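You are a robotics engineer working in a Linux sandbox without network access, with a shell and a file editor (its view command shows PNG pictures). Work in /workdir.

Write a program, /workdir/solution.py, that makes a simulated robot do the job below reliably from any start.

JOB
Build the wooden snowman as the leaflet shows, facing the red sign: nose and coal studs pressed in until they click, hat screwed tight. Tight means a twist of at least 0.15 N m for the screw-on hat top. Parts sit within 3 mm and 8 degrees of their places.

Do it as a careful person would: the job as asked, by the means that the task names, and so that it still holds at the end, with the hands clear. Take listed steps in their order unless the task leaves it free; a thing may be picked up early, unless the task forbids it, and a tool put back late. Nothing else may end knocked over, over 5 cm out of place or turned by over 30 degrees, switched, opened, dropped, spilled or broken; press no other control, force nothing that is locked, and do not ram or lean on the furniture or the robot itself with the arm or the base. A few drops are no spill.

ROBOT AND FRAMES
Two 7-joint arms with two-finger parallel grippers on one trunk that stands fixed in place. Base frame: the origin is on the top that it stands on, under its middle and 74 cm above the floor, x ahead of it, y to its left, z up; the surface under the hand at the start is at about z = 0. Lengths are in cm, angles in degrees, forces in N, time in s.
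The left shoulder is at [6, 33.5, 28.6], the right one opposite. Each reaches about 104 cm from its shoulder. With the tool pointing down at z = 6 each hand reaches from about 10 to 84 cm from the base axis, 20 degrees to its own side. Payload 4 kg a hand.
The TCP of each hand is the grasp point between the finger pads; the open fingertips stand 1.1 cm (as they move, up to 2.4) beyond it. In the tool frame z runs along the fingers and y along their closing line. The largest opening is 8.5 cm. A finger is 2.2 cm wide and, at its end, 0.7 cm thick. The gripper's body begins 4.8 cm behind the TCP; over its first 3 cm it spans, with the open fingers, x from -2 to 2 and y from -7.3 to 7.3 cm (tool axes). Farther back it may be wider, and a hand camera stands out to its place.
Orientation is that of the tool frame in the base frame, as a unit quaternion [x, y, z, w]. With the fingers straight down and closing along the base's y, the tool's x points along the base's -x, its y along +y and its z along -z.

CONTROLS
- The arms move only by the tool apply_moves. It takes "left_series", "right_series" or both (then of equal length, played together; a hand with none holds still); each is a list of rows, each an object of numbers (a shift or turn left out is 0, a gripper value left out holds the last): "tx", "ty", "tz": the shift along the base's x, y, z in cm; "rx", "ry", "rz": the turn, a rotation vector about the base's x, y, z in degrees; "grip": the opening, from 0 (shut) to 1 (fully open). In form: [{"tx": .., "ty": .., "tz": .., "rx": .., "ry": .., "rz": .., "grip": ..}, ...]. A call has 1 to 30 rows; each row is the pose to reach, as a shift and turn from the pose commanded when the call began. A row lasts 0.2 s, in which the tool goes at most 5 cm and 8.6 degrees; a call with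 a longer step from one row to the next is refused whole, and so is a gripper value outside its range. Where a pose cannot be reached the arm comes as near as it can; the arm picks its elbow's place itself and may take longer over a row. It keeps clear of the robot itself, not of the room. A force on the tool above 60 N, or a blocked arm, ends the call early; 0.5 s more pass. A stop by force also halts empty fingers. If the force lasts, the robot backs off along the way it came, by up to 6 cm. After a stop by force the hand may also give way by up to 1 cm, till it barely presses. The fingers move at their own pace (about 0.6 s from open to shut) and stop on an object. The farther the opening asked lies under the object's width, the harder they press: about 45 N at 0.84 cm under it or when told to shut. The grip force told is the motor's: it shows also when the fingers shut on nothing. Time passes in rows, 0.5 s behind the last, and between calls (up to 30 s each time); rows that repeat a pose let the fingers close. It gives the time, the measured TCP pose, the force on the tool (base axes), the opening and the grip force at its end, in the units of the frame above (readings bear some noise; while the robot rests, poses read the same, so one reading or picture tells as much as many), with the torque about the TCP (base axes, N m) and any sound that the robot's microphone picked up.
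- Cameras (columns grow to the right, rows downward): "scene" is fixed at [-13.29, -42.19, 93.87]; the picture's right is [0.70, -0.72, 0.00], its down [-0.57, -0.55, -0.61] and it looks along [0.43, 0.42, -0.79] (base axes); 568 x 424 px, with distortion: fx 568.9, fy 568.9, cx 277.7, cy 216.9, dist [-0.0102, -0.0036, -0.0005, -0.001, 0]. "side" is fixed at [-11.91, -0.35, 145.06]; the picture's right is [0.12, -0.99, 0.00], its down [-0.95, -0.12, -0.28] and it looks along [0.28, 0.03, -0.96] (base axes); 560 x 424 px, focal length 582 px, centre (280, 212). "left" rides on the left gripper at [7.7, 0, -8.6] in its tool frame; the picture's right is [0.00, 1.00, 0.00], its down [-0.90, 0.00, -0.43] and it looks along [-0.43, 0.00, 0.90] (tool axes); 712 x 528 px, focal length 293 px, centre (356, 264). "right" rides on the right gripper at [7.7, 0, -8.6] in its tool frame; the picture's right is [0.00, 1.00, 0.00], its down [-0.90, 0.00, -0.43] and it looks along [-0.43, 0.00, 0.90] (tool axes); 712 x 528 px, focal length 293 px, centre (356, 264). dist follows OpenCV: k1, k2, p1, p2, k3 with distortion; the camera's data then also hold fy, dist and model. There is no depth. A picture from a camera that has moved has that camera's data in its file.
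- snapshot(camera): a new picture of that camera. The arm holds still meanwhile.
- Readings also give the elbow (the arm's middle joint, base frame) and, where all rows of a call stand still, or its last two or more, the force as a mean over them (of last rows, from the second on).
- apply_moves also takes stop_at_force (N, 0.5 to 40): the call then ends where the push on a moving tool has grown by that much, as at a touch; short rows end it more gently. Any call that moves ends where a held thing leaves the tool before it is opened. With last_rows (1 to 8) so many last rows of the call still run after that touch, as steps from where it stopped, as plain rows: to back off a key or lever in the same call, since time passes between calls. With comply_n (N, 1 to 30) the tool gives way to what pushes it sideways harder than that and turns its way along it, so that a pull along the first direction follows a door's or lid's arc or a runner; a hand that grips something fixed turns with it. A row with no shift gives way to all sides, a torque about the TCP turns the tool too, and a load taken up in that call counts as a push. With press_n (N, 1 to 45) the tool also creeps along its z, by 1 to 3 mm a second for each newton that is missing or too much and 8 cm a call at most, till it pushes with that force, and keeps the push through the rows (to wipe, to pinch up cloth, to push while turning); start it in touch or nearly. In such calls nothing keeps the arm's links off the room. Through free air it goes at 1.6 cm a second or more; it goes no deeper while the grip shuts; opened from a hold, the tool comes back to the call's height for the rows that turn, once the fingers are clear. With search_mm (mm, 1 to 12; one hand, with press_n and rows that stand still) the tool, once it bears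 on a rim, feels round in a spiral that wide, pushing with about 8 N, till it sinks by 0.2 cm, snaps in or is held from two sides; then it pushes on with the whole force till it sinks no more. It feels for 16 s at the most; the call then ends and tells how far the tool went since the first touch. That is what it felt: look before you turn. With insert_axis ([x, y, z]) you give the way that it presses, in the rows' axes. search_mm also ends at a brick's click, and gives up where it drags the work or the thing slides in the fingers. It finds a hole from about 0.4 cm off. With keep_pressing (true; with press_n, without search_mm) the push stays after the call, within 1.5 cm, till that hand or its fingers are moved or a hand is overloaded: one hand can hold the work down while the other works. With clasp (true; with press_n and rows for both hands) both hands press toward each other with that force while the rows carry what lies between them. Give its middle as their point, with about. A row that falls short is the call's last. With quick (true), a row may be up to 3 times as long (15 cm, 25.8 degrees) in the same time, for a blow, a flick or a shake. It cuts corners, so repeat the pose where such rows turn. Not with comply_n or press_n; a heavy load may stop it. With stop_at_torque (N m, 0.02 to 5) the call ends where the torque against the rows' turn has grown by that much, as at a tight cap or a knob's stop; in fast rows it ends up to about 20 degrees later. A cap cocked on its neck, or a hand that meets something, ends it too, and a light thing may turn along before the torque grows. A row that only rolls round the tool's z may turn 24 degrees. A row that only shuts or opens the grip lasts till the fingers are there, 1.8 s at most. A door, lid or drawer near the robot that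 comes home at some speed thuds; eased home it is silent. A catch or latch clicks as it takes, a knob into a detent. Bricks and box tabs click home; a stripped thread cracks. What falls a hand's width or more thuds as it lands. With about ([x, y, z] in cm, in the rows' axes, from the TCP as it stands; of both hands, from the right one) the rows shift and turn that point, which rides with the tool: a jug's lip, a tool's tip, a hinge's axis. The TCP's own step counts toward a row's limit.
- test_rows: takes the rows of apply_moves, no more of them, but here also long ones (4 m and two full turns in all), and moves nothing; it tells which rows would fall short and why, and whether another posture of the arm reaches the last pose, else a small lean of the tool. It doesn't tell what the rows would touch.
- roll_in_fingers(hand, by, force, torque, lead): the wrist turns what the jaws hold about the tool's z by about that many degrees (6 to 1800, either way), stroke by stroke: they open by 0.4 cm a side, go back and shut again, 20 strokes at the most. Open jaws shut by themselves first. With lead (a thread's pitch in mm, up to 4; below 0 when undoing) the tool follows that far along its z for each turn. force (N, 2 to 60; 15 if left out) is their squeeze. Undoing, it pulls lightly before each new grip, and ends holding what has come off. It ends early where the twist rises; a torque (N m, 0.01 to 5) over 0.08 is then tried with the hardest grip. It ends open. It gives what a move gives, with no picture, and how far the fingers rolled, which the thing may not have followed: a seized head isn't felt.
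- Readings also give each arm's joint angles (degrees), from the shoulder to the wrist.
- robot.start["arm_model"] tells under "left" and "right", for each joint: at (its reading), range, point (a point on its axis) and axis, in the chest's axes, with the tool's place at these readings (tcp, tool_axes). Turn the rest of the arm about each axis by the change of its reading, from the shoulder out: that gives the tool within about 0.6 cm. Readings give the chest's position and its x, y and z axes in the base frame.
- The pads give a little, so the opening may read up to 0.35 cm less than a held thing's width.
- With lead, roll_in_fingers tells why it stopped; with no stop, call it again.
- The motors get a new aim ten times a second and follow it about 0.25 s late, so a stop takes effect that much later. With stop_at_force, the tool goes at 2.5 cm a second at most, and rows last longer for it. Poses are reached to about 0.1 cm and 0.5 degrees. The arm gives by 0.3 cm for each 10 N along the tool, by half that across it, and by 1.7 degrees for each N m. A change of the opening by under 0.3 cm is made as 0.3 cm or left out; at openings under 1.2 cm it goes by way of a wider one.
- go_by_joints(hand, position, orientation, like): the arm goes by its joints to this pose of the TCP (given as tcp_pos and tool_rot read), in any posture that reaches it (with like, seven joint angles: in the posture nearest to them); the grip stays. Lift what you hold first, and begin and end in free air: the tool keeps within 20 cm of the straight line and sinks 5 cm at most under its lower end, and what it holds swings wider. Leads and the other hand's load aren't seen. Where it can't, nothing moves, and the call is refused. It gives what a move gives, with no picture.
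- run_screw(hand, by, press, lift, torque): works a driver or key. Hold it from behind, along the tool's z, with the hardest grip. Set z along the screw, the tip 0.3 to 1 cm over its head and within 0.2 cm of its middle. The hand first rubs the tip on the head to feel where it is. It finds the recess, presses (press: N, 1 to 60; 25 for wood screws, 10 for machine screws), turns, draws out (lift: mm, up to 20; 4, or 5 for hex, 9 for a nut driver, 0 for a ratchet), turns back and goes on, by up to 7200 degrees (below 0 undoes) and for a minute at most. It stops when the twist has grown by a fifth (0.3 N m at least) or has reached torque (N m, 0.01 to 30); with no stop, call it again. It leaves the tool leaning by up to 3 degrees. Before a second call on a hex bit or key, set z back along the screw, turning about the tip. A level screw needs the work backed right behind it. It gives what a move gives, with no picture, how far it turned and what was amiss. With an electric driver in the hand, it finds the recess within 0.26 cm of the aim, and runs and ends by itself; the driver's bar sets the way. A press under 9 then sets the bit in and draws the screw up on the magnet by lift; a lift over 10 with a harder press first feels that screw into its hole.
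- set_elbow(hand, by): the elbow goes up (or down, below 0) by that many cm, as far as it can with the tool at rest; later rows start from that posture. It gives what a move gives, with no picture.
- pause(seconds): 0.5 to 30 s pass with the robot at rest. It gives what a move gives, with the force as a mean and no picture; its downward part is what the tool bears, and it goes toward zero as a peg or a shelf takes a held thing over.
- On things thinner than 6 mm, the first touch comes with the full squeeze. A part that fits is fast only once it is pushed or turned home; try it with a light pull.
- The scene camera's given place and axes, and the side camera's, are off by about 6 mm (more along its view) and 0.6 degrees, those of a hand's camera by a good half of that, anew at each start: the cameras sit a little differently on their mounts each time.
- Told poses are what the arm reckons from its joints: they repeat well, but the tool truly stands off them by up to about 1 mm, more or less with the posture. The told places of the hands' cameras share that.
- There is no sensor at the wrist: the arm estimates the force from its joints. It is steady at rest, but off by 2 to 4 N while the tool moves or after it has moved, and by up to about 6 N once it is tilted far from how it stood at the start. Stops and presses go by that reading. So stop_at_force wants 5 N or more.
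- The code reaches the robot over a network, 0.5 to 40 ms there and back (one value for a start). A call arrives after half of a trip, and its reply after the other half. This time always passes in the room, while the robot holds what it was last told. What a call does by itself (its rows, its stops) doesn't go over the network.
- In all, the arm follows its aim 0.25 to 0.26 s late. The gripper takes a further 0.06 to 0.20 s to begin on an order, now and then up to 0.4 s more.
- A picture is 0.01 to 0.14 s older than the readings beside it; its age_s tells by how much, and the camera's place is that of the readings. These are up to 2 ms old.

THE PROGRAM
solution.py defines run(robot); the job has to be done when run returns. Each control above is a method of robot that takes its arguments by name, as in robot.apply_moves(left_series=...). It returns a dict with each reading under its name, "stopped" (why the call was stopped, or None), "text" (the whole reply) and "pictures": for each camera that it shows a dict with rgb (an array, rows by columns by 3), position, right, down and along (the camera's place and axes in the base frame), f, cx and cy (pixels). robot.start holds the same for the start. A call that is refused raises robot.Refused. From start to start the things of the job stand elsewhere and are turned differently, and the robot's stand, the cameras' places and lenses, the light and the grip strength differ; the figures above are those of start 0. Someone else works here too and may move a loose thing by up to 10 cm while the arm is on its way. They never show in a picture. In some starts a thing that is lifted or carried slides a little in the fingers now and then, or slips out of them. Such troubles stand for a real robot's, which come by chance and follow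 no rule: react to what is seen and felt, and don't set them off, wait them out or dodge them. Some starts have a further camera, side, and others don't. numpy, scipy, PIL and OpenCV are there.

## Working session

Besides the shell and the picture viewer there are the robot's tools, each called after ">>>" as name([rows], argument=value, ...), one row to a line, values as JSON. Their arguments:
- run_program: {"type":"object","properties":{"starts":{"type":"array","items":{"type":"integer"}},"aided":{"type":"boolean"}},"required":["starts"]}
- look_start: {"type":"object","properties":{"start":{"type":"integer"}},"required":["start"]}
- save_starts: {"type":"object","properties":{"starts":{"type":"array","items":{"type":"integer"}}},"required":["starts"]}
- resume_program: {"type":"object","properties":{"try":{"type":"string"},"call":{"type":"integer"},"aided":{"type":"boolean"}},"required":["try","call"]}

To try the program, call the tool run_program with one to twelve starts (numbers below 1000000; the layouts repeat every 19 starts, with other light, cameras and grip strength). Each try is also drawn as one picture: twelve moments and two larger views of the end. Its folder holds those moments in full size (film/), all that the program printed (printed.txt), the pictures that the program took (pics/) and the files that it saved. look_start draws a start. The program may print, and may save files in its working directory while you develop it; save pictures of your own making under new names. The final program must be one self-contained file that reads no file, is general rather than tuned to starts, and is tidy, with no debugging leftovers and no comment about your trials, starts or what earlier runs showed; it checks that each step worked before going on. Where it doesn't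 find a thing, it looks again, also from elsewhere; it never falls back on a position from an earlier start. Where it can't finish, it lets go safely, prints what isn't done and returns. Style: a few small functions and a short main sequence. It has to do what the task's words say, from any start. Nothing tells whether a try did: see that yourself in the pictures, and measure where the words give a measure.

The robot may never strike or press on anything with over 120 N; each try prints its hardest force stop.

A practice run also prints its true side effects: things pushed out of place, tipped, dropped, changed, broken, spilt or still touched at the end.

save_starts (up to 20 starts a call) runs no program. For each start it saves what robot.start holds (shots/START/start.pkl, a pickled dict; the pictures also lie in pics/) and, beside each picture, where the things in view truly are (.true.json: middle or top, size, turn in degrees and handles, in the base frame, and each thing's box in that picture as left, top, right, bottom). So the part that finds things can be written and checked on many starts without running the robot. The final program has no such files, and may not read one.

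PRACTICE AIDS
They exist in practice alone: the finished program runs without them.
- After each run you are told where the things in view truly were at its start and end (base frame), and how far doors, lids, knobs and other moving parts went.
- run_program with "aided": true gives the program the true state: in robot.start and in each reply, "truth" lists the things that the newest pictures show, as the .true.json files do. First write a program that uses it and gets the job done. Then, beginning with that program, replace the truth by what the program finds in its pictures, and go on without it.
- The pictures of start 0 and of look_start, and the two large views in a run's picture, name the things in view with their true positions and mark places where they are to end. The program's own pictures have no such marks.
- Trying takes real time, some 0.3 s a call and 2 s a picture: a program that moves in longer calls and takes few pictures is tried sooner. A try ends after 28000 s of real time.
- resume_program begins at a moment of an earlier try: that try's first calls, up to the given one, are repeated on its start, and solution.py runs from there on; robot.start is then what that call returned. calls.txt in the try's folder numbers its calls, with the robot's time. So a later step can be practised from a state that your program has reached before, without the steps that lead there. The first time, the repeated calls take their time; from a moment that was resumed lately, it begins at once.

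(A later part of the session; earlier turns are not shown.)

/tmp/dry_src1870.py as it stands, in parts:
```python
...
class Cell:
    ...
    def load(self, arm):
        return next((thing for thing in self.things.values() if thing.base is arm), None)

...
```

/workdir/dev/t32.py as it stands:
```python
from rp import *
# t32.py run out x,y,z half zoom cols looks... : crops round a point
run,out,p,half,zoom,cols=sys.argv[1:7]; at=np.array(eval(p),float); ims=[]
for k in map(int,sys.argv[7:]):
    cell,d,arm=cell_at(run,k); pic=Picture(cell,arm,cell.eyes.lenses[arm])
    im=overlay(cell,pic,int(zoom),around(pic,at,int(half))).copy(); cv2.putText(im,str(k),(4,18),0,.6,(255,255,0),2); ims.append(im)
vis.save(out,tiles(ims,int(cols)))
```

```bash
cd /workdir; sed -n '658,721p;782,796p;950,952p;1021,1050p' runs/032_start421/log.txt | grep -v 'go_by' | cut -c1-175; python - <<'E'
import pickle,glob
last=None
for f in sorted(glob.glob('/workdir/runs/032_start421/look_*.pkl'))[60:]:
    T=pickle.load(open(f,'rb'))['reply']['truth']
    s=[(t['name'][:9],t['centre'],t['tilt']) for t in T if t['name'] in('coal stud','little fir tree')]
    new=[x for x in s if x not in (last or [])]
    if new: print(f[-7:-4],new)
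    last=(last or [])+s
E
```

```text
>> insert stud1
   way to the place of the stud right 0.75 z [-0.28  0.65 -0.71] x [-0.92 -0.4  -0.01]
   way to look there left 0.47 z [ 0.25 -0.93 -0.26] x [ 0.07 -0.25  0.97]
[411] look 76 left big
     refit head 0.32
     see stand * 1 0.96 0.00 161 0.86
     see head  1 0.85 0.00 63 0.32
     see big * 1 0.82 0.00 63 0.95
     err big[-0.06  0.01  0.  ]0 stud1*[-0.12 -0.   -0.01]0
[412] look 77 right
     err stud1*[-0.1  -0.08  0.01]1
[413] 967s apply r [26.66 10.12  5.76] F [ 1.9 -3.1 -0.9] w 1.36 [  37   46   -1  120  -88   43 -111]    
[414] look 78 left big
     refit head 0.38
     see stand * 1 0.96 0.00 152 0.89
     see head  1 0.86 0.00 63 0.37
     see big * 1 0.82 0.00 63 0.94
     err big[-0.05  0.01  0.  ]0 stud1*[-0.01 -0.09 -0.01]-1
[415] look 79 right
     err stud1*[-0.1  -0.08  0.01]-1
[416] 969s apply r [27.33 10.38  5.79] F [ 0.7 -2.6 -3.1] w 1.36 [  37   46   -1  119  -86   43 -113]    
[417] look 80 left big
     refit head 0.43
     see stand * 1 0.96 0.00 147 0.89
     see head  1 0.86 0.00 63 0.43
     see big * 1 0.82 0.00 63 0.94
     err big[-0.05  0.01  0.  ]1 stud1*[-0.03 -0.11  0.03]-1
[418] look 81 right
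     err stud1*[-0.   -0.1   0.03]-1
[419] 971s apply r [27.76 10.58  5.8 ] F [ 1.8 -1.9 -0.4] w 1.36 [  36   46   -1  117  -84   44 -114]    
>> hold_stand
   way to hold the stand left 0.87 z [-0.12 -0.32 -0.94] x [ 0.34  0.88 -0.34]
[420] 973s apply l [24.5  28.05  6.42] F [-1.3  3.1 -0.9] w 0.0 [ -54   71   15  135  -53   69 -150]    
[426] 984s apply l [32.   13.91 22.91] F [-0.7  0.4  0.4] w 0.0 [ 16   8  -2 118 -23  58 -73] {'stop_at_force': 8}   
[427] 986s apply l [31.97 13.94 22.38] F [-6.3  2.6 31.1] w 0.0 [ 16   8  -2 119 -23  57 -72] {'press_n': 38}   
[428] 987s apply r [28.28 10.73  5.84] F [ 2.3 -1.6  2. ] w 1.36 [  36   47    0  116  -82   45 -117] {'stop_at_force': 8}  stopped in row 2 (right hand): the force on the too
[429] 1004s apply r [29.29 11.12  5.87] F [ -1.8  -9.2 -10.6] w 1.36 [  34   49    0  112  -78   49 -120] {'press_n': 9, 'search_mm': 3.5} {'the right tool went since the firs
   offset [ 0.    0.02 -0.25] 2.9
[430] 1005s apply r [29.39 11.39  6.25] F [-0.1 -8.4 -6.5] w 2.24 [  34   49   -1  112  -78   49 -121]    
[431] 1007s apply r [26.  10.   6.2] F [2.8 0.7 0.7] w 2.16 [  34   47   -3  119  -84   46 -112]    
[432] 1008s apply l [31.98 13.98 22.79] F [ 0.2  0.5 -0.6] w 0.0 [ 16   8  -2 118 -23  58 -73]    
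[433] 1009s apply l [32.43 15.19 26.63] F [ 0.  -0.6 -0.8] w 0.0 [ 14   5   0 113 -21  66 -74]    
[434] look 82 right stud1
     refit stud1 0.00
     see stand * 0 0.93 0.00 63 0.94
     see stud1 * 1 0.29 0.00 28 0.21
   locate stud1 1.3 1.3 0.9 -0.4
[435] 1012s apply r [26.   10.    6.17] F [2.8 0.5 0.7] w 0.0 [  34   47   -3  119  -84   46 -112]    
!! insert not where it should be: stud1
>> search stud1
   way to look there right 0.16 z [ 0.    0.26 -0.97] x [0.   0.97 0.26]
[483] look 91 right
   way to look there right 0.95 z [ 0.5   0.5  -0.71] x [0.5  0.5  0.71]
[488] look 92 right
   locate stud1 1.5 1.1 0.9 -0.0
>> fetch stud1
   plan stud1 [ 37.7  -24.79   0.54] [30.47 13.13  4.47] None 0.0s
   plan stud1 [ 29.27 -22.48   0.69] [30.47 13.13  4.47] None 0.2s
>> fetch stud2
   plan stud2 [ 37.7  -24.79   0.54] [30.61 13.42  9.42] None 0.0s
>> set_aside stud2
   plan stud2 [ 37.7  -24.79   0.54] [ 24.14 -15.75   1.42] None 0.1s
   plan stud2 [ 37.7  -24.79   0.54] [ 14.61 -13.79   1.42] None 0.1s
>> nudge stud2
   way to get at the stud right 0.74 z [-0.48  0.13 -0.87] x [ 0.84 -0.22 -0.5 ]
[589] 1336s apply r [34.44  8.24  7.43] F [ 1.7 -0.3 -2.8] w 0.0 [ 20  58  -2 108 100 -66 -15]    
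[598] look 105 right stud2
     see stud2 * 1 0.37 0.54 27 0.52
     err stud2[  8.93 -37.95  -3.88]-5
[599] 1357s apply r [ 41.51 -22.98   2.81] F [ 2.6 -1.5  2.1] w 0.0 [  6  51  -1  94 -11  64 -14] {'stop_at_force': 8}   
[600] 1361s apply r [ 39.72 -29.8    2.8 ] F [ 1.8 -2.2 -1.1] w 0.0 [-1 49  1 98 -8 62 -8] {'stop_at_force': 8}   
!! set_aside the stud could not be gripped as it lay
[601] 1362s apply r [ 41.71 -30.39   6.3 ] F [ 1.2 -2.  -2.9] w 0.0 [-1 47  1 94 -8 69 -8]    
>> search stud2
>> survey
   way to look there right 1.03 z [ 0.25  0.07 -0.97] x [0.93 0.25 0.26]
[604] look 106 right
     see tree  1 0.00 1.00 23 0.00
   locate tree 0.9 3.2 3.2
   locate stud2 1.1 1.4 0.6
!! survey not where it should be: tree
061 [('little fi', [37.9, -25.0, 3.6], 0), ('coal stud', [19.7, -12.1, 0.7], 90), ('coal stud', [29.0, -23.6, 0.7], 90)]
076 [('coal stud', [26.7, 11.6, 4.5], 90)]
078 [('coal stud', [27.3, 11.9, 4.4], 89)]
079 [('coal stud', [27.4, 11.9, 4.4], 89)]
080 [('coal stud', [28.0, 12.2, 4.4], 89)]
082 [('coal stud', [27.8, 14.1, 2.8], 180)]
094 [('coal stud', [25.4, -7.9, 0.7], 90)]
096 [('coal stud', [26.8, 11.4, 4.5], 90)]
098 [('coal stud', [27.6, 11.8, 4.4], 90)]
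099 [('coal stud', [27.6, 11.8, 4.5], 90)]
100 [('coal stud', [28.1, 12.2, 4.5], 90)]
101 [('coal stud', [28.2, 12.2, 4.5], 90)]
102 [('coal stud', [29.7, 12.8, 4.5], 91)]
104 [('coal stud', [27.7, 14.1, 2.8], 180), ('coal stud', [29.7, 12.9, 4.5], 90)]
106 [('little fi', [33.8, -28.4, 1.2], 106)]
```

```bash
cd /workdir; sed -n '580,688p' runs/032_start423/log.txt | grep -v 'go_by' | cut -c1-200
```

```text
>> fetch hat
   plan hat [ 54.9  -28.67  -0.  ] [32.05  6.89 18.27] ('right', 0.81, 'h', 1.6, 'tilt 0', 'cam', 'low') 0.4s
>> take hat
   way to the hat right 0.81 z [ 0.  0. -1.] x [-0.26 -0.97 -0.  ]
[351] 670s apply r [ 54.92 -28.66  10.95] F [ 1.  -0.8 -0.2] w 4.25 [   6   37    1   94    0   50 -110]    
[352] look 66 right hat
     see hat * 1 0.76 0.09 48 0.88
     err hat[-0.1   0.13 -0.  ]0
[353] 671s apply r [ 55.   -28.74  10.  ] F [0.8 0.6 0.9] w 4.25 [   5   38    1   94    0   48 -109]    
[354] 675s apply r [ 55.01 -28.78   2.87] F [ 0.9 -0.3  0.7] w 4.25 [   4   45    0   97    1   38 -110] {'stop_at_force': 12}   
[355] 676s apply r [ 55.03 -28.73   2.9 ] F [1.3 0.1 1. ] w 4.25 [   4   45   -1   97    0   38 -110]    
[356] 677s apply r [ 55.03 -28.73   2.9 ] F [1.4 0.  1.2] w 2.81 [   4   45   -1   97    0   38 -110]    
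[357] 678s apply r [ 54.98 -28.73   6.38] F [ 1.  -0.3 -0.2] w 2.81 [   4   41    0   96    0   43 -110]    
>> insert hat
   way to the place of the hat right 0.88 z [-0.01  0.   -1.  ] x [ 1.   -0.05 -0.01]
   way to look there left 0.73 z [-0. -1. -0.] x [-0. -0.  1.]
[374] look 67 left stand
     see stand * 1 0.96 0.00 171 0.96
     err stand[-0.04  0.02  0.02]-0 hat*[-0.17  0.07 -0.65]1
[375] look 68 right
     err hat*[-0.4   0.06 -0.61]4
[376] 708s apply r [32.48  6.91 22.91] F [ 0.7 -0.1  0.2] w 2.81 [ 53  28  -1  85  -3  69 -56]    
[377] look 69 left stand
     see stand * 1 0.97 0.00 169 0.96
     err stand[-0.04  0.02  0.02]-0 hat*[-0.37  0.04 -0.56]-4
[378] look 70 right
     err hat*[-0.36  0.03 -0.53]-2
[379] 710s apply r [32.43  6.86 22.27] F [0.8 0.1 0.3] w 2.81 [ 52  29  -2  84  -4  69 -55]    
[380] look 71 left stand
     see stand * 1 0.97 0.00 169 0.95
     err stand[-0.04  0.02  0.02]-0 hat*[-0.45  0.08 -0.46]-5
[381] look 72 right
     err hat*[-0.42  0.1  -0.56]-5
[382] 712s apply r [32.42  6.83 21.77] F [ 1.4 -0.9 -0.3] w 2.81 [ 52  29  -2  85  -4  68 -55]    
[383] 713s apply r [32.51  6.73 21.06] F [ 0.5 -0.4 -0.5] w 2.81 [ 52  29  -2  86  -4  67 -55] {'stop_at_force': 8}   
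[384] look 73 left
     err hat*[-0.38  0.06 -0.4 ]-4
   offset [0.02 0.1  0.8 ] 0.5
>> hold_stand
   way to hold the stand left -0.13 z [-0.13 -0.73 -0.67] x [-0.11 -0.66  0.74]
[385] 716s apply l [32.01 22.83 17.34] F [-0.8  0.1 -0.7] w 0.0 [-40  62  -1 125 129 -85   4]    
[388] 721s apply l [36.16 12.74  4.7 ] F [0.  0.3 0.4] w 0.0 [ -6  48  -3 127 110 -47  -8] {'stop_at_force': 8}   
[389] 722s apply l [36.12 12.74  4.18] F [-2.7  3.6 25.5] w 0.0 [ -7  50  -4 126 109 -47  -6] {'press_n': 25}   
[390] 744s roll_ r [32.33  6.94 20.75] F [ 0.   0.1 -0.5] w 0.76 [ 60  29  11  87 -11  67 -19] {'by': 360} {'heard': 'thud', 'fingers rolled': 150.0, 'strokes': 2} the grip shut on nothing 
[391] 746s apply r [32.33  6.94 20.76] F [ 0.4 -0.4 -0.5] w 3.6 [ 60  29  11  87 -11  67 -19]    
[392] 747s apply r [32.1   6.73 23.92] F [ 1.  -0.6 -0.3] w 3.6 [ 60  27  11  84 -10  72 -20]    
[393] 748s apply l [36.1  12.73  5.2 ] F [-0.8 -0.4  0.2] w 0.0 [ -7  47  -3 127 110 -48  -8]    
[394] 749s apply l [36.7  15.72  7.44] F [-0.8 -0.9  0.8] w 0.0 [ -9  44   0 125 117 -52 -13]    
>> screw_tight hat
   way to the hat right 0.96 z [ 0.  0. -1.] x [0.15 0.99 0.  ]
[404] 768s apply r [32.09  6.93 26.19] F [ 0.3 -0.2 -0.4] w 4.21 [56 25 -1 83  0 72 25]    
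>> hold_stand
   way to hold the stand left -0.28 z [-0.15 -0.85 -0.5 ] x [-0.09 -0.5   0.86]
[412] 785s apply l [33.33 14.62  4.48] F [-0.7  0.5 -0.6] w 0.0 [-17  57  -4 127 113 -56   3] {'stop_at_force': 8}   
[413] 786s apply l [33.33 14.64  3.9 ] F [-1.1  4.3 21.1] w 0.0 [-17  59  -4 126 113 -56   4] {'press_n': 25}   
[414] look 74 right hat
     see stand * 1 0.96 0.00 132 0.99
     see hat * 1 0.20 0.05 15 0.87
   locate hat 2.1 2.5 -1.9
     err hat[ 0.01  0.16 -0.05]0
!! screw_tight not where it should be: hat
[415] 788s apply l [33.33 14.58  4.85] F [-0.7 -0.2 -0.9] w 0.0 [-17  57  -4 127 113 -56   2]    
[416] 790s apply l [33.87 18.02  6.47] F [-0.1 -0.2 -0.9] w 0.0 [-20  54  -1 125 120 -60  -2]    
```

```bash
cd /workdir/dev; export OMP_NUM_THREADS=1; python t32.py 032:421 /tmp/a.png 27.8,14.1,2.8 60 3 3 80 82 83 84 96 104 >/dev/null; python rp.py 032:423 /tmp/b.png hat 60 3 3 67 68 69 71 72 73 > /dev/null
```

```text
(no output)
```

View /tmp/a.png

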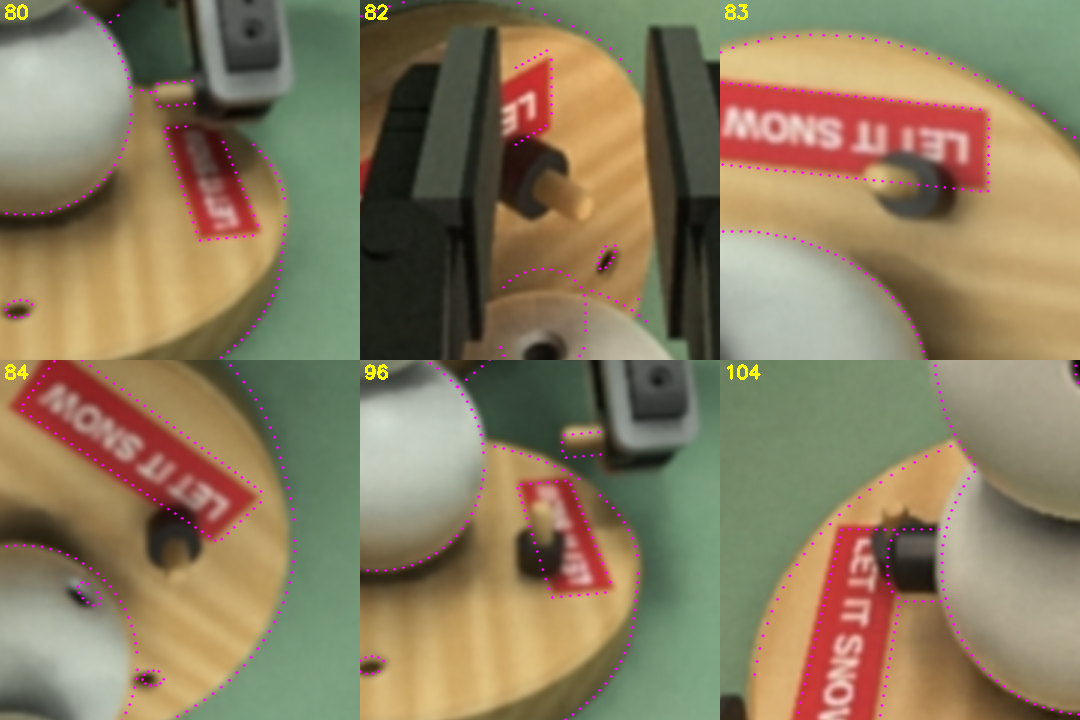

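View /tmp/b.png

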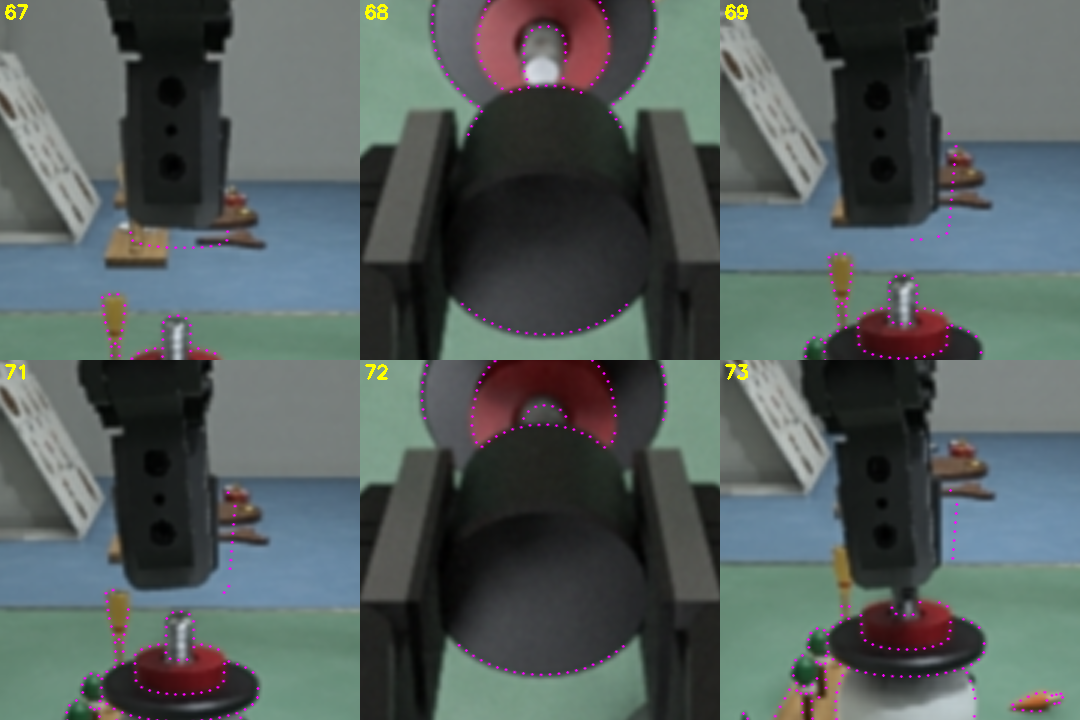

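```bash
cd /workdir/src; wc -l *; cat h_job.py
```

```text
   85 a_geom.py
  146 b_robot.py
  122 c_kit.py
   96 d_arm.py
   61 e_cell.py
  231 f_1look.py
  185 f_2find.py
  235 f_3eyes.py
  284 g_plan.py
  507 h_job.py
 1952 total
# ---------------------------------------------------------------- looking about

def survey(cell):
    """Looks over the whole table from above, each time from other places, and finds what is missing."""
    for arm in sorted(cell.arms, key=is_parked):
        for x, y in ((38, 28), (14, 28), (24, 2)):
            point = [x, y * SIDE[arm.hand], 0] + cell.chance.normal(0, 1 + 60 * cell.daring, 3) * (X + Y)
            cell.eyes.look(view(cell, point, Z - 0.25 * X, 42, [arm]))
    cell.eyes.find(6)
    cell.clutter = clutter(cell, cell.eyes.pictures[-6:])


def search(cell, name):
    """Looks for a thing from two sides where it was last; failing that, everywhere."""
    if name in cell.eyes.lost and PICTURES_NEEDED.get(name, 1) <= 2 and cell.setbacks[name] % 3 < 2:
        point = cell.eyes.lost[name] * (X + Y) + 3 * Z
        for side in (1, -1):
            cell.eyes.look(view(cell, point, [-0.4, 0.5 * side, 1], 23 if name in PUSH_FITS else 32))
        del cell.eyes.lost[name]
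        cell.eyes.find(2, max(0.7 - 0.1 * cell.setbacks[name], 0.4) * CONVINCING)
    else:
        survey(cell)
    if name not in cell.things:
        raise Trouble(f'the {kind(name)} is not in sight')


def face(cell, name):
    """Looks at a ball from its front, going round it till the front shows; tells whether it did."""
    ball = cell.things[name]
    front = ball.pose[:3, 0] * (X + Y) if ball.base else -X
    for count, yaw in enumerate((0, 100, -100, 180), 1):
        middle = apply(ball.pose, BALLS[name][1] / 2 * Z)
        cell.eyes.look(view(cell, middle, apply(turn(Z, yaw), front) + 0.55 * Z, 21), name)
        if cell.eyes.orient(ball, count):
            return True
    if ball.base:
        straighten(cell, name)
        raise Trouble(f'the front of the {name} ball is not in sight')
    return False


def inspect(cell, name):
    """Measures the finished snowman anew, from its front and from both sides."""
    cell.eyes.stir(*SEATS)
    for yaw, distance in ((-60, 27), (0, 27), (60, 27), (20, 40)):
        pose = cell.things[name].pose @ turn(Z, yaw)
        cell.eyes.look(view(cell, apply(pose, 10 * Z), pose[:3, 0] + 0.6 * Z, distance), *SEATS)
    cell.inspected = True


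# ---------------------------------------------------------------- taking and putting down

def widths_of(arm):
    return arm.width, arm.width + LOOSE


def plan_delivery(cell, part, goal):
    """The best way for a held part to a goal; its index is that of the roll."""
    arm, rolls = part.base, ROLLS if goal.any_roll else ROLLS[:1]
    paths, costs = delivering(cell, arm, goal.pose @ rolls @ inv(part.local), goal)
    return best_way(cell, paths, widths_of(arm), costs=costs, arms=[arm])


def close_in(arm, tool, name):
    """Brings open fingers round a part, feeling for what may be in the way."""
    arm.move(tool @ shift(0, 0, (inv(tool) @ arm.pose)[2, 3] + 1))
    if not arm.move(tool, touch=12):
        raise Trouble(f'something is in the way to the {kind(name)}')
    arm.move(tool)


def take(cell, name, plan):
    """Looks at a part from just before it, grips it and lifts it."""
    (way, grip, hold), part = plan, cell.things[name]
    arm = reach(cell, way, min(hold.width + SPARE, OPEN), f'to the {kind(name)}')
    planned, lift = part.pose @ grip, lift_of(part)
    cell.eyes.look(arm, name)
    if differ(part.pose @ grip, planned, 0.8, 10):
        raise Trouble(f'the {kind(name)} does not lie as it seemed to')
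    close_in(arm, part.pose @ grip, name)
    arm.fingers(0)
    if abs(arm.width - hold.width) > 0.4:
        cell.eyes.forget(name)
        raise Trouble(f'the fingers missed the {kind(name)}')
    arm.held_width, arm.way_out, arm.course, arm.attempts = arm.width, None, [], 0
    local = inv(arm.pose) @ part.pose
    cell.fastened.discard(name)
    cell.eyes.put(name, arm, shift(-apply(local, hold.height * Z)[1] * Y) @ local, cell.eyes.roll_doubt(part) < 15)
    arm.step(lift, speed=5)


def handiness(cell, name, spots):
    """How good places are for a part to lie in: with room all round, near, and easy to reach."""
    others = [thing.body() for thing in cell.things.values() if thing.name != name]
    spheres = np.vstack([TRUNK, cell.clutter, [[*cell.site[:3, 3], DISC + 4]]] + others)
    spheres = spheres[spheres[:, 2] < 12]
    room = (norm(spots[:, None, :2] - spheres[:, :2], axis=-1) - spheres[:, 3]).min(1)
    cramped = np.maximum(29 - norm(abs(spots[:, :2]) - shoulder('left')[:2], axis=1), 0)
    merit = np.minimum(room, 8) - 2 * np.maximum(3.5 - room, 0) - 0.3 * cramped - abs(spots[:, :2] - [30, -5]) @ [0.1, 0.06]
    return merit - 0.06 * norm(spots - cell.things[name].pose[:3, 3], axis=1) + cell.chance.normal(0, 0.3, len(spots))


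def rests(cell, name):
    """Goals for putting a part down, the better ones first; if it is due, first those that it can be fetched from."""
    if name == 'stand':
        return [Goal(cell.site @ shift(0.05 * Z), LIFT * Z, False)]
    spots, goals = block(range(25 if name in BALLS else 16, 44, 3), range(-36, 40, 3), 0), []
    spots = spots[np.argsort(-handiness(cell, name, spots))]
    now = round(angle(cell.things[name].pose[:3, 2], Z), -1)
    tilts = *sorted(RESTS[kind(name)], key=lambda tilt: abs(tilt - now) * (name not in ON_ROD)), now
    for tilt, (attempt, drop) in itertools.product(dict.fromkeys(tilts), enumerate(6 * [0.05] + 3 * [0.4] + 3 * [0.9])):
        yaw = cell.chance.uniform(0, 360) if tilt else 180
        pose = shift(spots[int(attempt ** 1.6)]) @ turn(Z, yaw) @ turn(Y, tilt) @ shift(-HOLDS[kind(name)][0].height * Z)
        goals.append(Goal(grounded(name, pose, drop), LIFT * Z, bool(tilt or attempt or name not in BALLS)))
    due = all(map(cell.is_seated, list(SEATS)[:list(SEATS).index(name)])) and 'stand' in cell.things
    return itertools.chain((goal for goal in goals if due and plan_fetch(cell, Thing(name, None, goal.pose))), goals)


def put_down(cell, name, *preferred):
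    part = cell.things[name]
    arm = part.base
    for goal in itertools.chain(preferred, rests(cell, name)):
        way = plan_delivery(cell, part, goal)
        if way:
            break
    reach(cell, way, widths_of(arm)[1], f'to put the {kind(name)} down')
    arm.move(shift(-0.25 * Z) @ way.path[-1], touch=7)
    cell.eyes.put(name, None, grounded(name, part.pose), roll_known=False)
    back_out(cell, arm)
    cell.eyes.look(view(cell, part.pose[:3, 3], Z - 0.4 * X, 32 if name == 'stand' else 22), name)


def plan_push(cell, part, count=12000):
    """The best of many chance strokes of shut fingers that begin just behind a part and push it toward more room."""
    body, chance, tools = part.body(), cell.chance, VIEWS[48:] @ shift(0, 0, -fingertip(0))
    tools[:, 2, 3] += lowest(part.name, part.pose) + 0.25 - hand_gaps(tools, 0, TRUNK)[1].min(1)
    spots, pushes = body[:, :3] * (X + Y), chance.choice(ring(1, 0, 72), count)
    aims = chance.choice(spots, count) + chance.uniform(-0.6, 0.6, (count, 1)) * np.cross(pushes, Z)
    behind = (((aims[:, None] - spots) * pushes[:, None]).sum(-1) + body[:, 3]).max(1) + chance.uniform(1, 1.8, count)
    starts = shift(aims - behind[:, None] * pushes) @ chance.choice(tools, count)
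    paths = np.concatenate([approach(starts, -4 * starts[:, :3, 2]), approach(starts, 7 * pushes)[:, ::-1]], 1)
    askew = abs(np.cross(aims - spots.mean(0), pushes)[:, 2])
    costs = 0.15 * askew - 0.1 * handiness(cell, part.name, spots.mean(0) + 6 * pushes)
    clear = np.flatnonzero(hand_gaps(starts, 0, body)[0].min(1) > 0.2)
    for tried in np.array_split(clear[np.argsort(costs[clear])], 6):
        if way := best_way(cell, paths[tried], [0], [part.name], costs[tried]):
            return way
    return None


def nudge(cell, name):
    """Pushes a loose part a little way. It has to be sought anew then, and also if no push is possible."""
    part = cell.things[name]
    way = plan_push(cell, part) if name in SEATS and part.base is None else None
    try:
        arm = reach(cell, way, 0, f'to get at the {kind(name)}')
        cell.eyes.look(arm, name)
    finally:
        cell.eyes.forget(name)
    if arm.move(way.path[0] @ shift(4 * Z), touch=8):
        arm.move(way.path[-1], touch=8)
    arm.way_out = arm.pose[:3, 3] - 4 * arm.pose[:3, 2], 0


def set_aside(cell, name):
    """Moves a part to where it's out of the way or easier to take."""
    for goal in rests(cell, name):
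        plan = plan_transfer(cell, cell.things[name], goal, HOLDS[kind(name)])
        if plan:
            take(cell, name, plan)
            return put_down(cell, name, goal)
    nudge(cell, name)
    raise Trouble(f'the {kind(name)} could not be gripped as it lay')


# ---------------------------------------------------------------- building

MOST_ATTEMPTS = 3


def stop_gap(name):
    """How far from its seat a part's straight way in ends."""
    return 0.75 if name == 'hat' else 0.2 if name in ('tree', *PUSH_FITS) else 0.05


def seat_goal(cell, name, spare):
    """A part's goal that much short of the end of its way in."""
    seat, gap = cell.seat(name), stop_gap(name) + spare
    way = (SEATS[name].depth + 2.2 - gap) * seat[:3, 2]
    return Goal(seat @ shift(gap * Z), way, name not in BALLS, SEATS[name].base in BALLS)


def plan_fetch(cell, part):
    return plan_transfer(cell, part, seat_goal(cell, part.name, 0.1), HOLDS[kind(part.name)][:1])


def is_accessible(cell, name, skip):
    """Whether a hand has room at a part's seat once these things are gone."""
    hold, goal, pose = HOLDS[kind(name)][0], seat_goal(cell, name, 0.1), grounded(name, turn(Y, RESTS[kind(name)][0]))
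    arounds = [around for tilt in hold.tilts if (around := grips(name, pose, hold, tilt)) is not None]
    return any(delivery_merit(cell, arm, around, goal, hold, skip).max() > 0.3 for around in arounds for arm in cell.arms)


def loose_parts(cell, place):
    """The parts that lie loose, and how far they are from a place, the nearest first."""
    gaps = {name: (norm(thing.body()[:, :2] - place[:2], axis=1) - thing.body()[:, 3]).min()
            for name, thing in cell.things.items() if name in SEATS and thing.base is None}
    return dict(sorted(gaps.items(), key=lambda item: item[1]))


def in_the_way(cell, site):
    """The loose parts that lie where the stand and the fingers need room; a tall one needs more."""
    return [name for name, gap in loose_parts(cell, site[:3, 3]).items()
            if gap < DISC + 1 + cell.things[name].body()[:, 2].max()]


def choose_site(cell, name):
    """Settles where the stand is to be: turned a little to the right arm, with room for a hand on either side."""
    trial, stand = copy.copy(cell), Thing(name, None, SAME)
    trial.things = {each: thing for each, thing in cell.things.items() if each not in PARTS}
    fixed = np.vstack([cell.clutter] + [thing.body() for thing in trial.things.values()])
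    trial.things.update({each: Thing(each, stand, SEATS[each].pose) for each in ON_ROD}, stand=stand)

    def merit(site):
        room = (norm(fixed[:, :2] - site[:2, 3], axis=1) - fixed[:, 3]).min() - DISC
        return min(room, 5) - len(in_the_way(cell, site)) - abs(site[:2, 3] - [32, 14]) @ [0.3, 0.1]

    sites = sorted(shift(block(range(26, 38), range(2, 25), 0)), key=merit, reverse=True)
    for site, yaw in itertools.product(sites, (200, 190, 210)):
        cell.site = stand.local = site @ turn(Z, yaw)
        if all(is_accessible(trial, each, ()) for each in PUSH_FITS):
            return
    cell.site = sites[0] @ turn(Z, 200)


def set_up(cell, name):
    """Clears the stand's site, then moves the stand there."""
    blocking = in_the_way(cell, cell.site)
    set_aside(cell, blocking[0] if blocking else name)


def hindrance(cell, name):
    """The part that has to be moved before one can be fetched: a loose one that bars its seat, else that part itself."""
    loose = [name] + [each for each in loose_parts(cell, cell.site[:3, 3]) if each != name]
    return next((each for count, each in enumerate(loose, 1) if is_accessible(cell, name, loose[:count])), name)


def fetch(cell, name):
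    """Takes a part so that it can go to its seat; where no grip allows that, it is first laid elsewhere."""
    known = name not in BALLS or cell.eyes.roll_doubt(cell.things[name]) < 15 or face(cell, name)
    plan = (known or cell.setbacks[name] % 2 == 0) and plan_fetch(cell, cell.things[name])
    if not plan and cell.eyes.swap(name):
        plan = plan_fetch(cell, cell.things[name])
    if plan:
        return take(cell, name, plan)
    cell.setbacks[name] += 1
    set_aside(cell, hindrance(cell, name))


def line_up(cell, name, aim):
    """Brings a held part just before its rod or hole, watched from the side by the other hand."""
    part, depth, seat = cell.things[name], SEATS[name].depth, cell.seat(name)
    arm, planned = part.base, aim(depth)
    beyond = apply(seat, [1, 1, 0] * (inv(seat) @ arm.pose)[:3, 2]) - seat[:3, 3]
    sides = np.outer([1, -1], arm.pose[:3, 1]) + beyond + 0.22 * (Z + seat[:3, 2])
    helper = view(cell, apply(seat, (depth + 1) * Z), sides, 25)
    cell.eyes.unsettle(part)
    for gap in (1.4, 0.7, 0.25):
        cell.eyes.look(helper, SEATS[name].base)
        cell.eyes.look(arm)
        if differ(aim(depth), planned, 1.2, 9):
            raise Trouble(f'the {kind(name)} has shifted in the fingers')
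        arm.move(aim(depth + gap), speed=5)


def slide_in(cell, name, aim):
    """Moves a part that is lined up to its seat. On a rim that takes the push it feels for the way in."""
    part, axis = cell.things[name], cell.seat(name)[:3, 2]
    arm, end = part.base, stop_gap(name)

    def left():
        return (part.pose[:3, 3] - cell.seat(name)[:3, 3]) @ axis - end

    free = arm.move(aim(max(SEATS[name].depth - 1.4, end)), touch=8)
    if name != 'hat' and not free and left() > 0.3:
        arm.press(-axis, 9, search_mm=3.5)
    elif name in PUSH_FITS:
        arm.press(-axis, 9)
    for _ in range(6 if name in ON_ROD else 3):
        if left() < 0.2 or name == 'hat' or arm.step(-left() * axis, touch=10):
            break


def confirm(cell, name, watcher, arm, grip):
    """Sees that a part has stayed where it was let go. One that lies on a finger instead is caught, to be laid down."""
    try:
        cell.eyes.look(watcher, name)
    except Trouble:
        arm.fingers(0)
        if arm.width > 0.4:
            arm.held_width, arm.attempts = arm.width, MOST_ATTEMPTS
            cell.eyes.put(name, arm, grip)
        raise


def insert(cell, name):
    """Puts a held part on its rod or into its hole, lets go, and sees that it is there."""
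    part, seat, end = cell.things[name], SEATS[name], stop_gap(name)
    arm, helper = part.base, cell.other(part.base)
    way, arm.attempts = plan_delivery(cell, part, seat_goal(cell, name, 0.4)), arm.attempts + 1
    if way is None or arm.attempts > MOST_ATTEMPTS:
        return put_down(cell, name)

    def aim(gap):
        return cell.seat(name) @ shift(gap * Z) @ ROLLS[way.index] @ inv(part.local)

    reach(cell, way, widths_of(arm)[1], f'to the place of the {kind(name)}')
    line_up(cell, name, aim)
    if seat.base in BALLS:
        hold_stand(cell, helper)
    slide_in(cell, name, aim)
    if seat.base not in BALLS:
        cell.eyes.stir(name)
        cell.eyes.look(helper)
    offset = inv(cell.seat(name)) @ part.pose
    log('   offset', offset[:3, 3], '%.1f' % angle(offset[:3, 2], Z))  # DEBUG
    if norm(offset[:3, 3] - end * Z) > 0.45:
        raise Trouble(f'the {kind(name)} did not go in')
    if name == 'hat':
        hold_stand(cell, helper)
        arm.roll(360, TIGHT)
    grip, rest = part.local, shift(np.clip(offset[2, 3], 0, 1) * (name in FASTENED) * Z) @ turn(Z, heading(offset[:, 0]))
    cell.eyes.put(name, cell.things[seat.base], seat.pose @ rest, roll_known=False)
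    back_out(cell, arm)
    back_out(cell, helper)
    cell.eyes.stir(*BALLS if name == 'brim' else ())
    if name != 'hat':
        confirm(cell, name, helper if seat.base == 'stand' else arm, arm, grip)


def straighten(cell, name):
    """Turns a ball on the rod toward the sign."""
    ball, hold = cell.things[name], HOLDS[name][0]
    back = turn(Z, -np.clip(heading(ball.local[:, 0]), -50, 50))
    around = np.concatenate([shift(hold.height * Z) @ ROLLS[::2] @ lean(0, tilt) for tilt in (0, 42, -57, -70, -85)])
    around = around @ shift(0, 0, 1 - fingertip(hold.width))
    before, after = ball.pose @ around, ball.pose @ back @ around
    paths = np.concatenate([approach(before, -6 * before[:, :3, 2]), approach(after, -6 * after[:, :3, 2])[:, ::-1]], 1)
    way = best_way(cell, paths, (hold.width, hold.width + SPARE), [name])
    arm = reach(cell, way, hold.width + SPARE, f'to turn the {name} ball')
    cell.eyes.look(arm, name)
    close_in(arm, ball.pose @ around[way.index], name)
    arm.fingers(0)
    arm.move(ball.pose @ back @ around[way.index])
    arm.way_out = way.path[-1, :3, 3], hold.width + SPARE
    cell.eyes.put(name, ball.base, ball.local @ back)
    back_out(cell, arm)
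    cell.eyes.stir(*BALLS)


def click_in(cell, name):
    """Pinches a stud or the nose home against the back of its ball."""
    ball = cell.things[SEATS[name].base]
    radius, height = BALLS[ball.name]
    span = 2 * radius + length(name) - SEATS[name].depth
    around = np.array([lean(yaw, tilt) for yaw in (90, -90) for tilt in range(-50, -91, -8)])
    around = shift(span / 2 + 0.1 - radius, 0, height / 2) @ around @ shift(0, 0, 0.9 - fingertip(span))
    tools = ball.pose @ around
    way = best_way(cell, approach(tools, -6 * tools[:, :3, 2]), (span, OPEN), [ball.name, name])
    arm = reach(cell, way, OPEN, f'to press the {kind(name)} in')
    cell.eyes.look(arm, name)
    close_in(arm, ball.pose @ around[way.index], name)
    for width in (span + 0.1, span - 0.3, 0):
        arm.fingers(width)
        if arm.reply.get('heard'):
            break
    home = arm.reply.get('heard') == 'snap' and arm.width < span + 0.2 or -0.25 < arm.width - span < 0.05
    if home:
        cell.fastened.add(name)
        cell.eyes.put(name, ball, SEATS[name].pose)
    back_out(cell, arm)
    cell.eyes.stir()
    cell.eyes.look(arm, name)
    if not home:
        raise Trouble(f'the {kind(name)} did not click')


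def hold_stand(cell, arm):
    """Presses the stand to the table with the edge of shut fingers: by the hat once that is tight, else by the disc."""
    on_disc = [turn(Z, yaw) @ shift(6.1, 0, PLATE) @ lean(aside, tilt)
               for yaw in range(30, 360, 30) for aside in (-30, 0, 30) for tilt in (-48, -60)]
    on_hat = [SEATS['hat'].pose @ shift(length('hat') * Z) @ lean(yaw, tilt)
              for yaw in range(0, 360, 15) for tilt in (-50, -35, -20, 0, 20, 35)]
    tools = cell.things['stand'].pose @ shift(0.4 * Z) @ np.array(on_disc + on_hat * ('hat' in cell.fastened))
    tools = tools @ shift(np.outer(np.sign(tools[:, 2, 0].round(1)), PAD * X) - fingertip(0) * Z)
    way = best_way(cell, approach(tools, -4 * tools[:, :3, 2]), [0], costs=tools[:, 2, 3] < 10, arms=[arm])
    reach(cell, way, 0, 'to hold the stand')
    arm.move(way.path[-1], touch=8)
    arm.lean_on(38 if way.index >= len(on_disc) else 25)


def screw_tight(cell, name):
    """One hand holds the stand while the other screws the hat down."""
    hat, hold = cell.things[name], HOLDS[name][0]
    around = grips(name, hat.pose, hold, 0)
    way = best_way(cell, approach(hat.pose @ around, 5 * Z), (hold.width, hold.width + SPARE), [name])
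    arm = reach(cell, way, hold.width + SPARE, 'to the hat')
    hold_stand(cell, cell.other(arm))
    cell.eyes.stir()
    cell.eyes.look(arm, name)
    close_in(arm, hat.pose @ around[way.index], name)
    tight = any(arm.roll(900, TIGHT) for _ in range(4))
    cell.eyes.put(name, hat.base, SEATS[name].pose)
    back_out(cell, arm)
    back_out(cell, cell.other(arm))
    cell.eyes.stir()
    cell.eyes.look(view(cell, hat.pose[:3, 3], 0.3 * Z - X, 22), name)
    if not tight:
        raise Trouble('the hat is not tight')
    cell.fastened.add(name)


# ---------------------------------------------------------------- the job

MOST_STEPS, MOST_SETBACKS = 240, 15


def is_off(part):
    """Whether a seated part is farther from its place than is allowed."""
    offset = part.offset()
    return norm(offset[:3, 3]) > 0.28 or angle(offset[:3, 2], Z) > 7.5


def need(cell, name):
    """The action that a part needs next; None if it is done."""
    part = cell.things.get(name)
    if part is None:
        return search
    if name == 'stand':
        if cell.site is None:
            return choose_site
        return set_up if part.base or differ(part.pose, cell.site, 1.5, 10) and not cell.is_seated('big') else None
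    if not cell.is_seated(name):
        return insert if part.base else fetch
    if name in BALLS and not cell.is_seated('hat'):
        return face if cell.eyes.roll_doubt(part) > 2.5 else straighten if abs(heading(part.local[:, 0])) > 3 else None
    if name in FASTENED and (name not in cell.fastened or is_off(part)):
        return screw_tight if name == 'hat' else click_in
    return fetch if name not in ON_ROD and is_off(part) else None


def next_step(cell):
    """The leaflet's next step, unless a hand has to be emptied or something lost has to be found first."""
    steps = [(action, name) for name in PARTS if (action := need(cell, name))]
    if steps and (steps[0][0] is insert or 'stand' not in cell.things):
        return steps[0]
    unload = [(put_down, cell.load(arm).name) for arm in cell.arms if cell.load(arm)]
    seek = [(search, name) for name in THINGS if cell.eyes.is_missing(name) and cell.setbacks[name] < 3]
    return next(iter(unload + seek + steps + [(inspect, 'stand')] * (not cell.inspected)), None)


def let_go(cell):
    """Notes what has slipped out of the fingers, and gets the hands out of tight places."""
    for arm in cell.arms:
        if cell.load(arm) and arm.held_width is None:
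            cell.eyes.forget(cell.load(arm).name)
            arm.fingers(arm.width + 1)
    for arm in sorted(cell.arms, key=lambda arm: arm.leaning):
        back_out(cell, arm)


def build(cell):
    """Takes step after step till all is done, or till one part has failed too often."""
    name = 'stand'
    for _ in range(MOST_STEPS):
        try:
            let_go(cell)
            step = next_step(cell)
            if step is None or cell.setbacks[step[1]] >= MOST_SETBACKS:
                return
            action, name = step
            cell.inspected, cell.daring = False, 0.02 * min(cell.setbacks[name], 6)
            action(cell, name)
        except (Trouble, cell.robot.Refused) as trouble:
            print(f'{name}: {trouble}')
            cell.setbacks[name] += 1
            cell.eyes.stir(name)


def clear_away(cell):
    """Puts down what the hands still hold, and parks the arms."""
    for arm in 4 * cell.arms:
        try:
            let_go(cell)
            if cell.load(arm):
                put_down(cell, cell.load(arm).name)
            park(cell, arm)
        except (Trouble, cell.robot.Refused) as trouble:
            print(trouble)


def run(robot):
    cell = Cell(robot)
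    build(cell)
    clear_away(cell)
    undone = [name for name in PARTS if need(cell, name)]
    print(f'not done: {", ".join(undone)}' if undone else 'the snowman is built')
```

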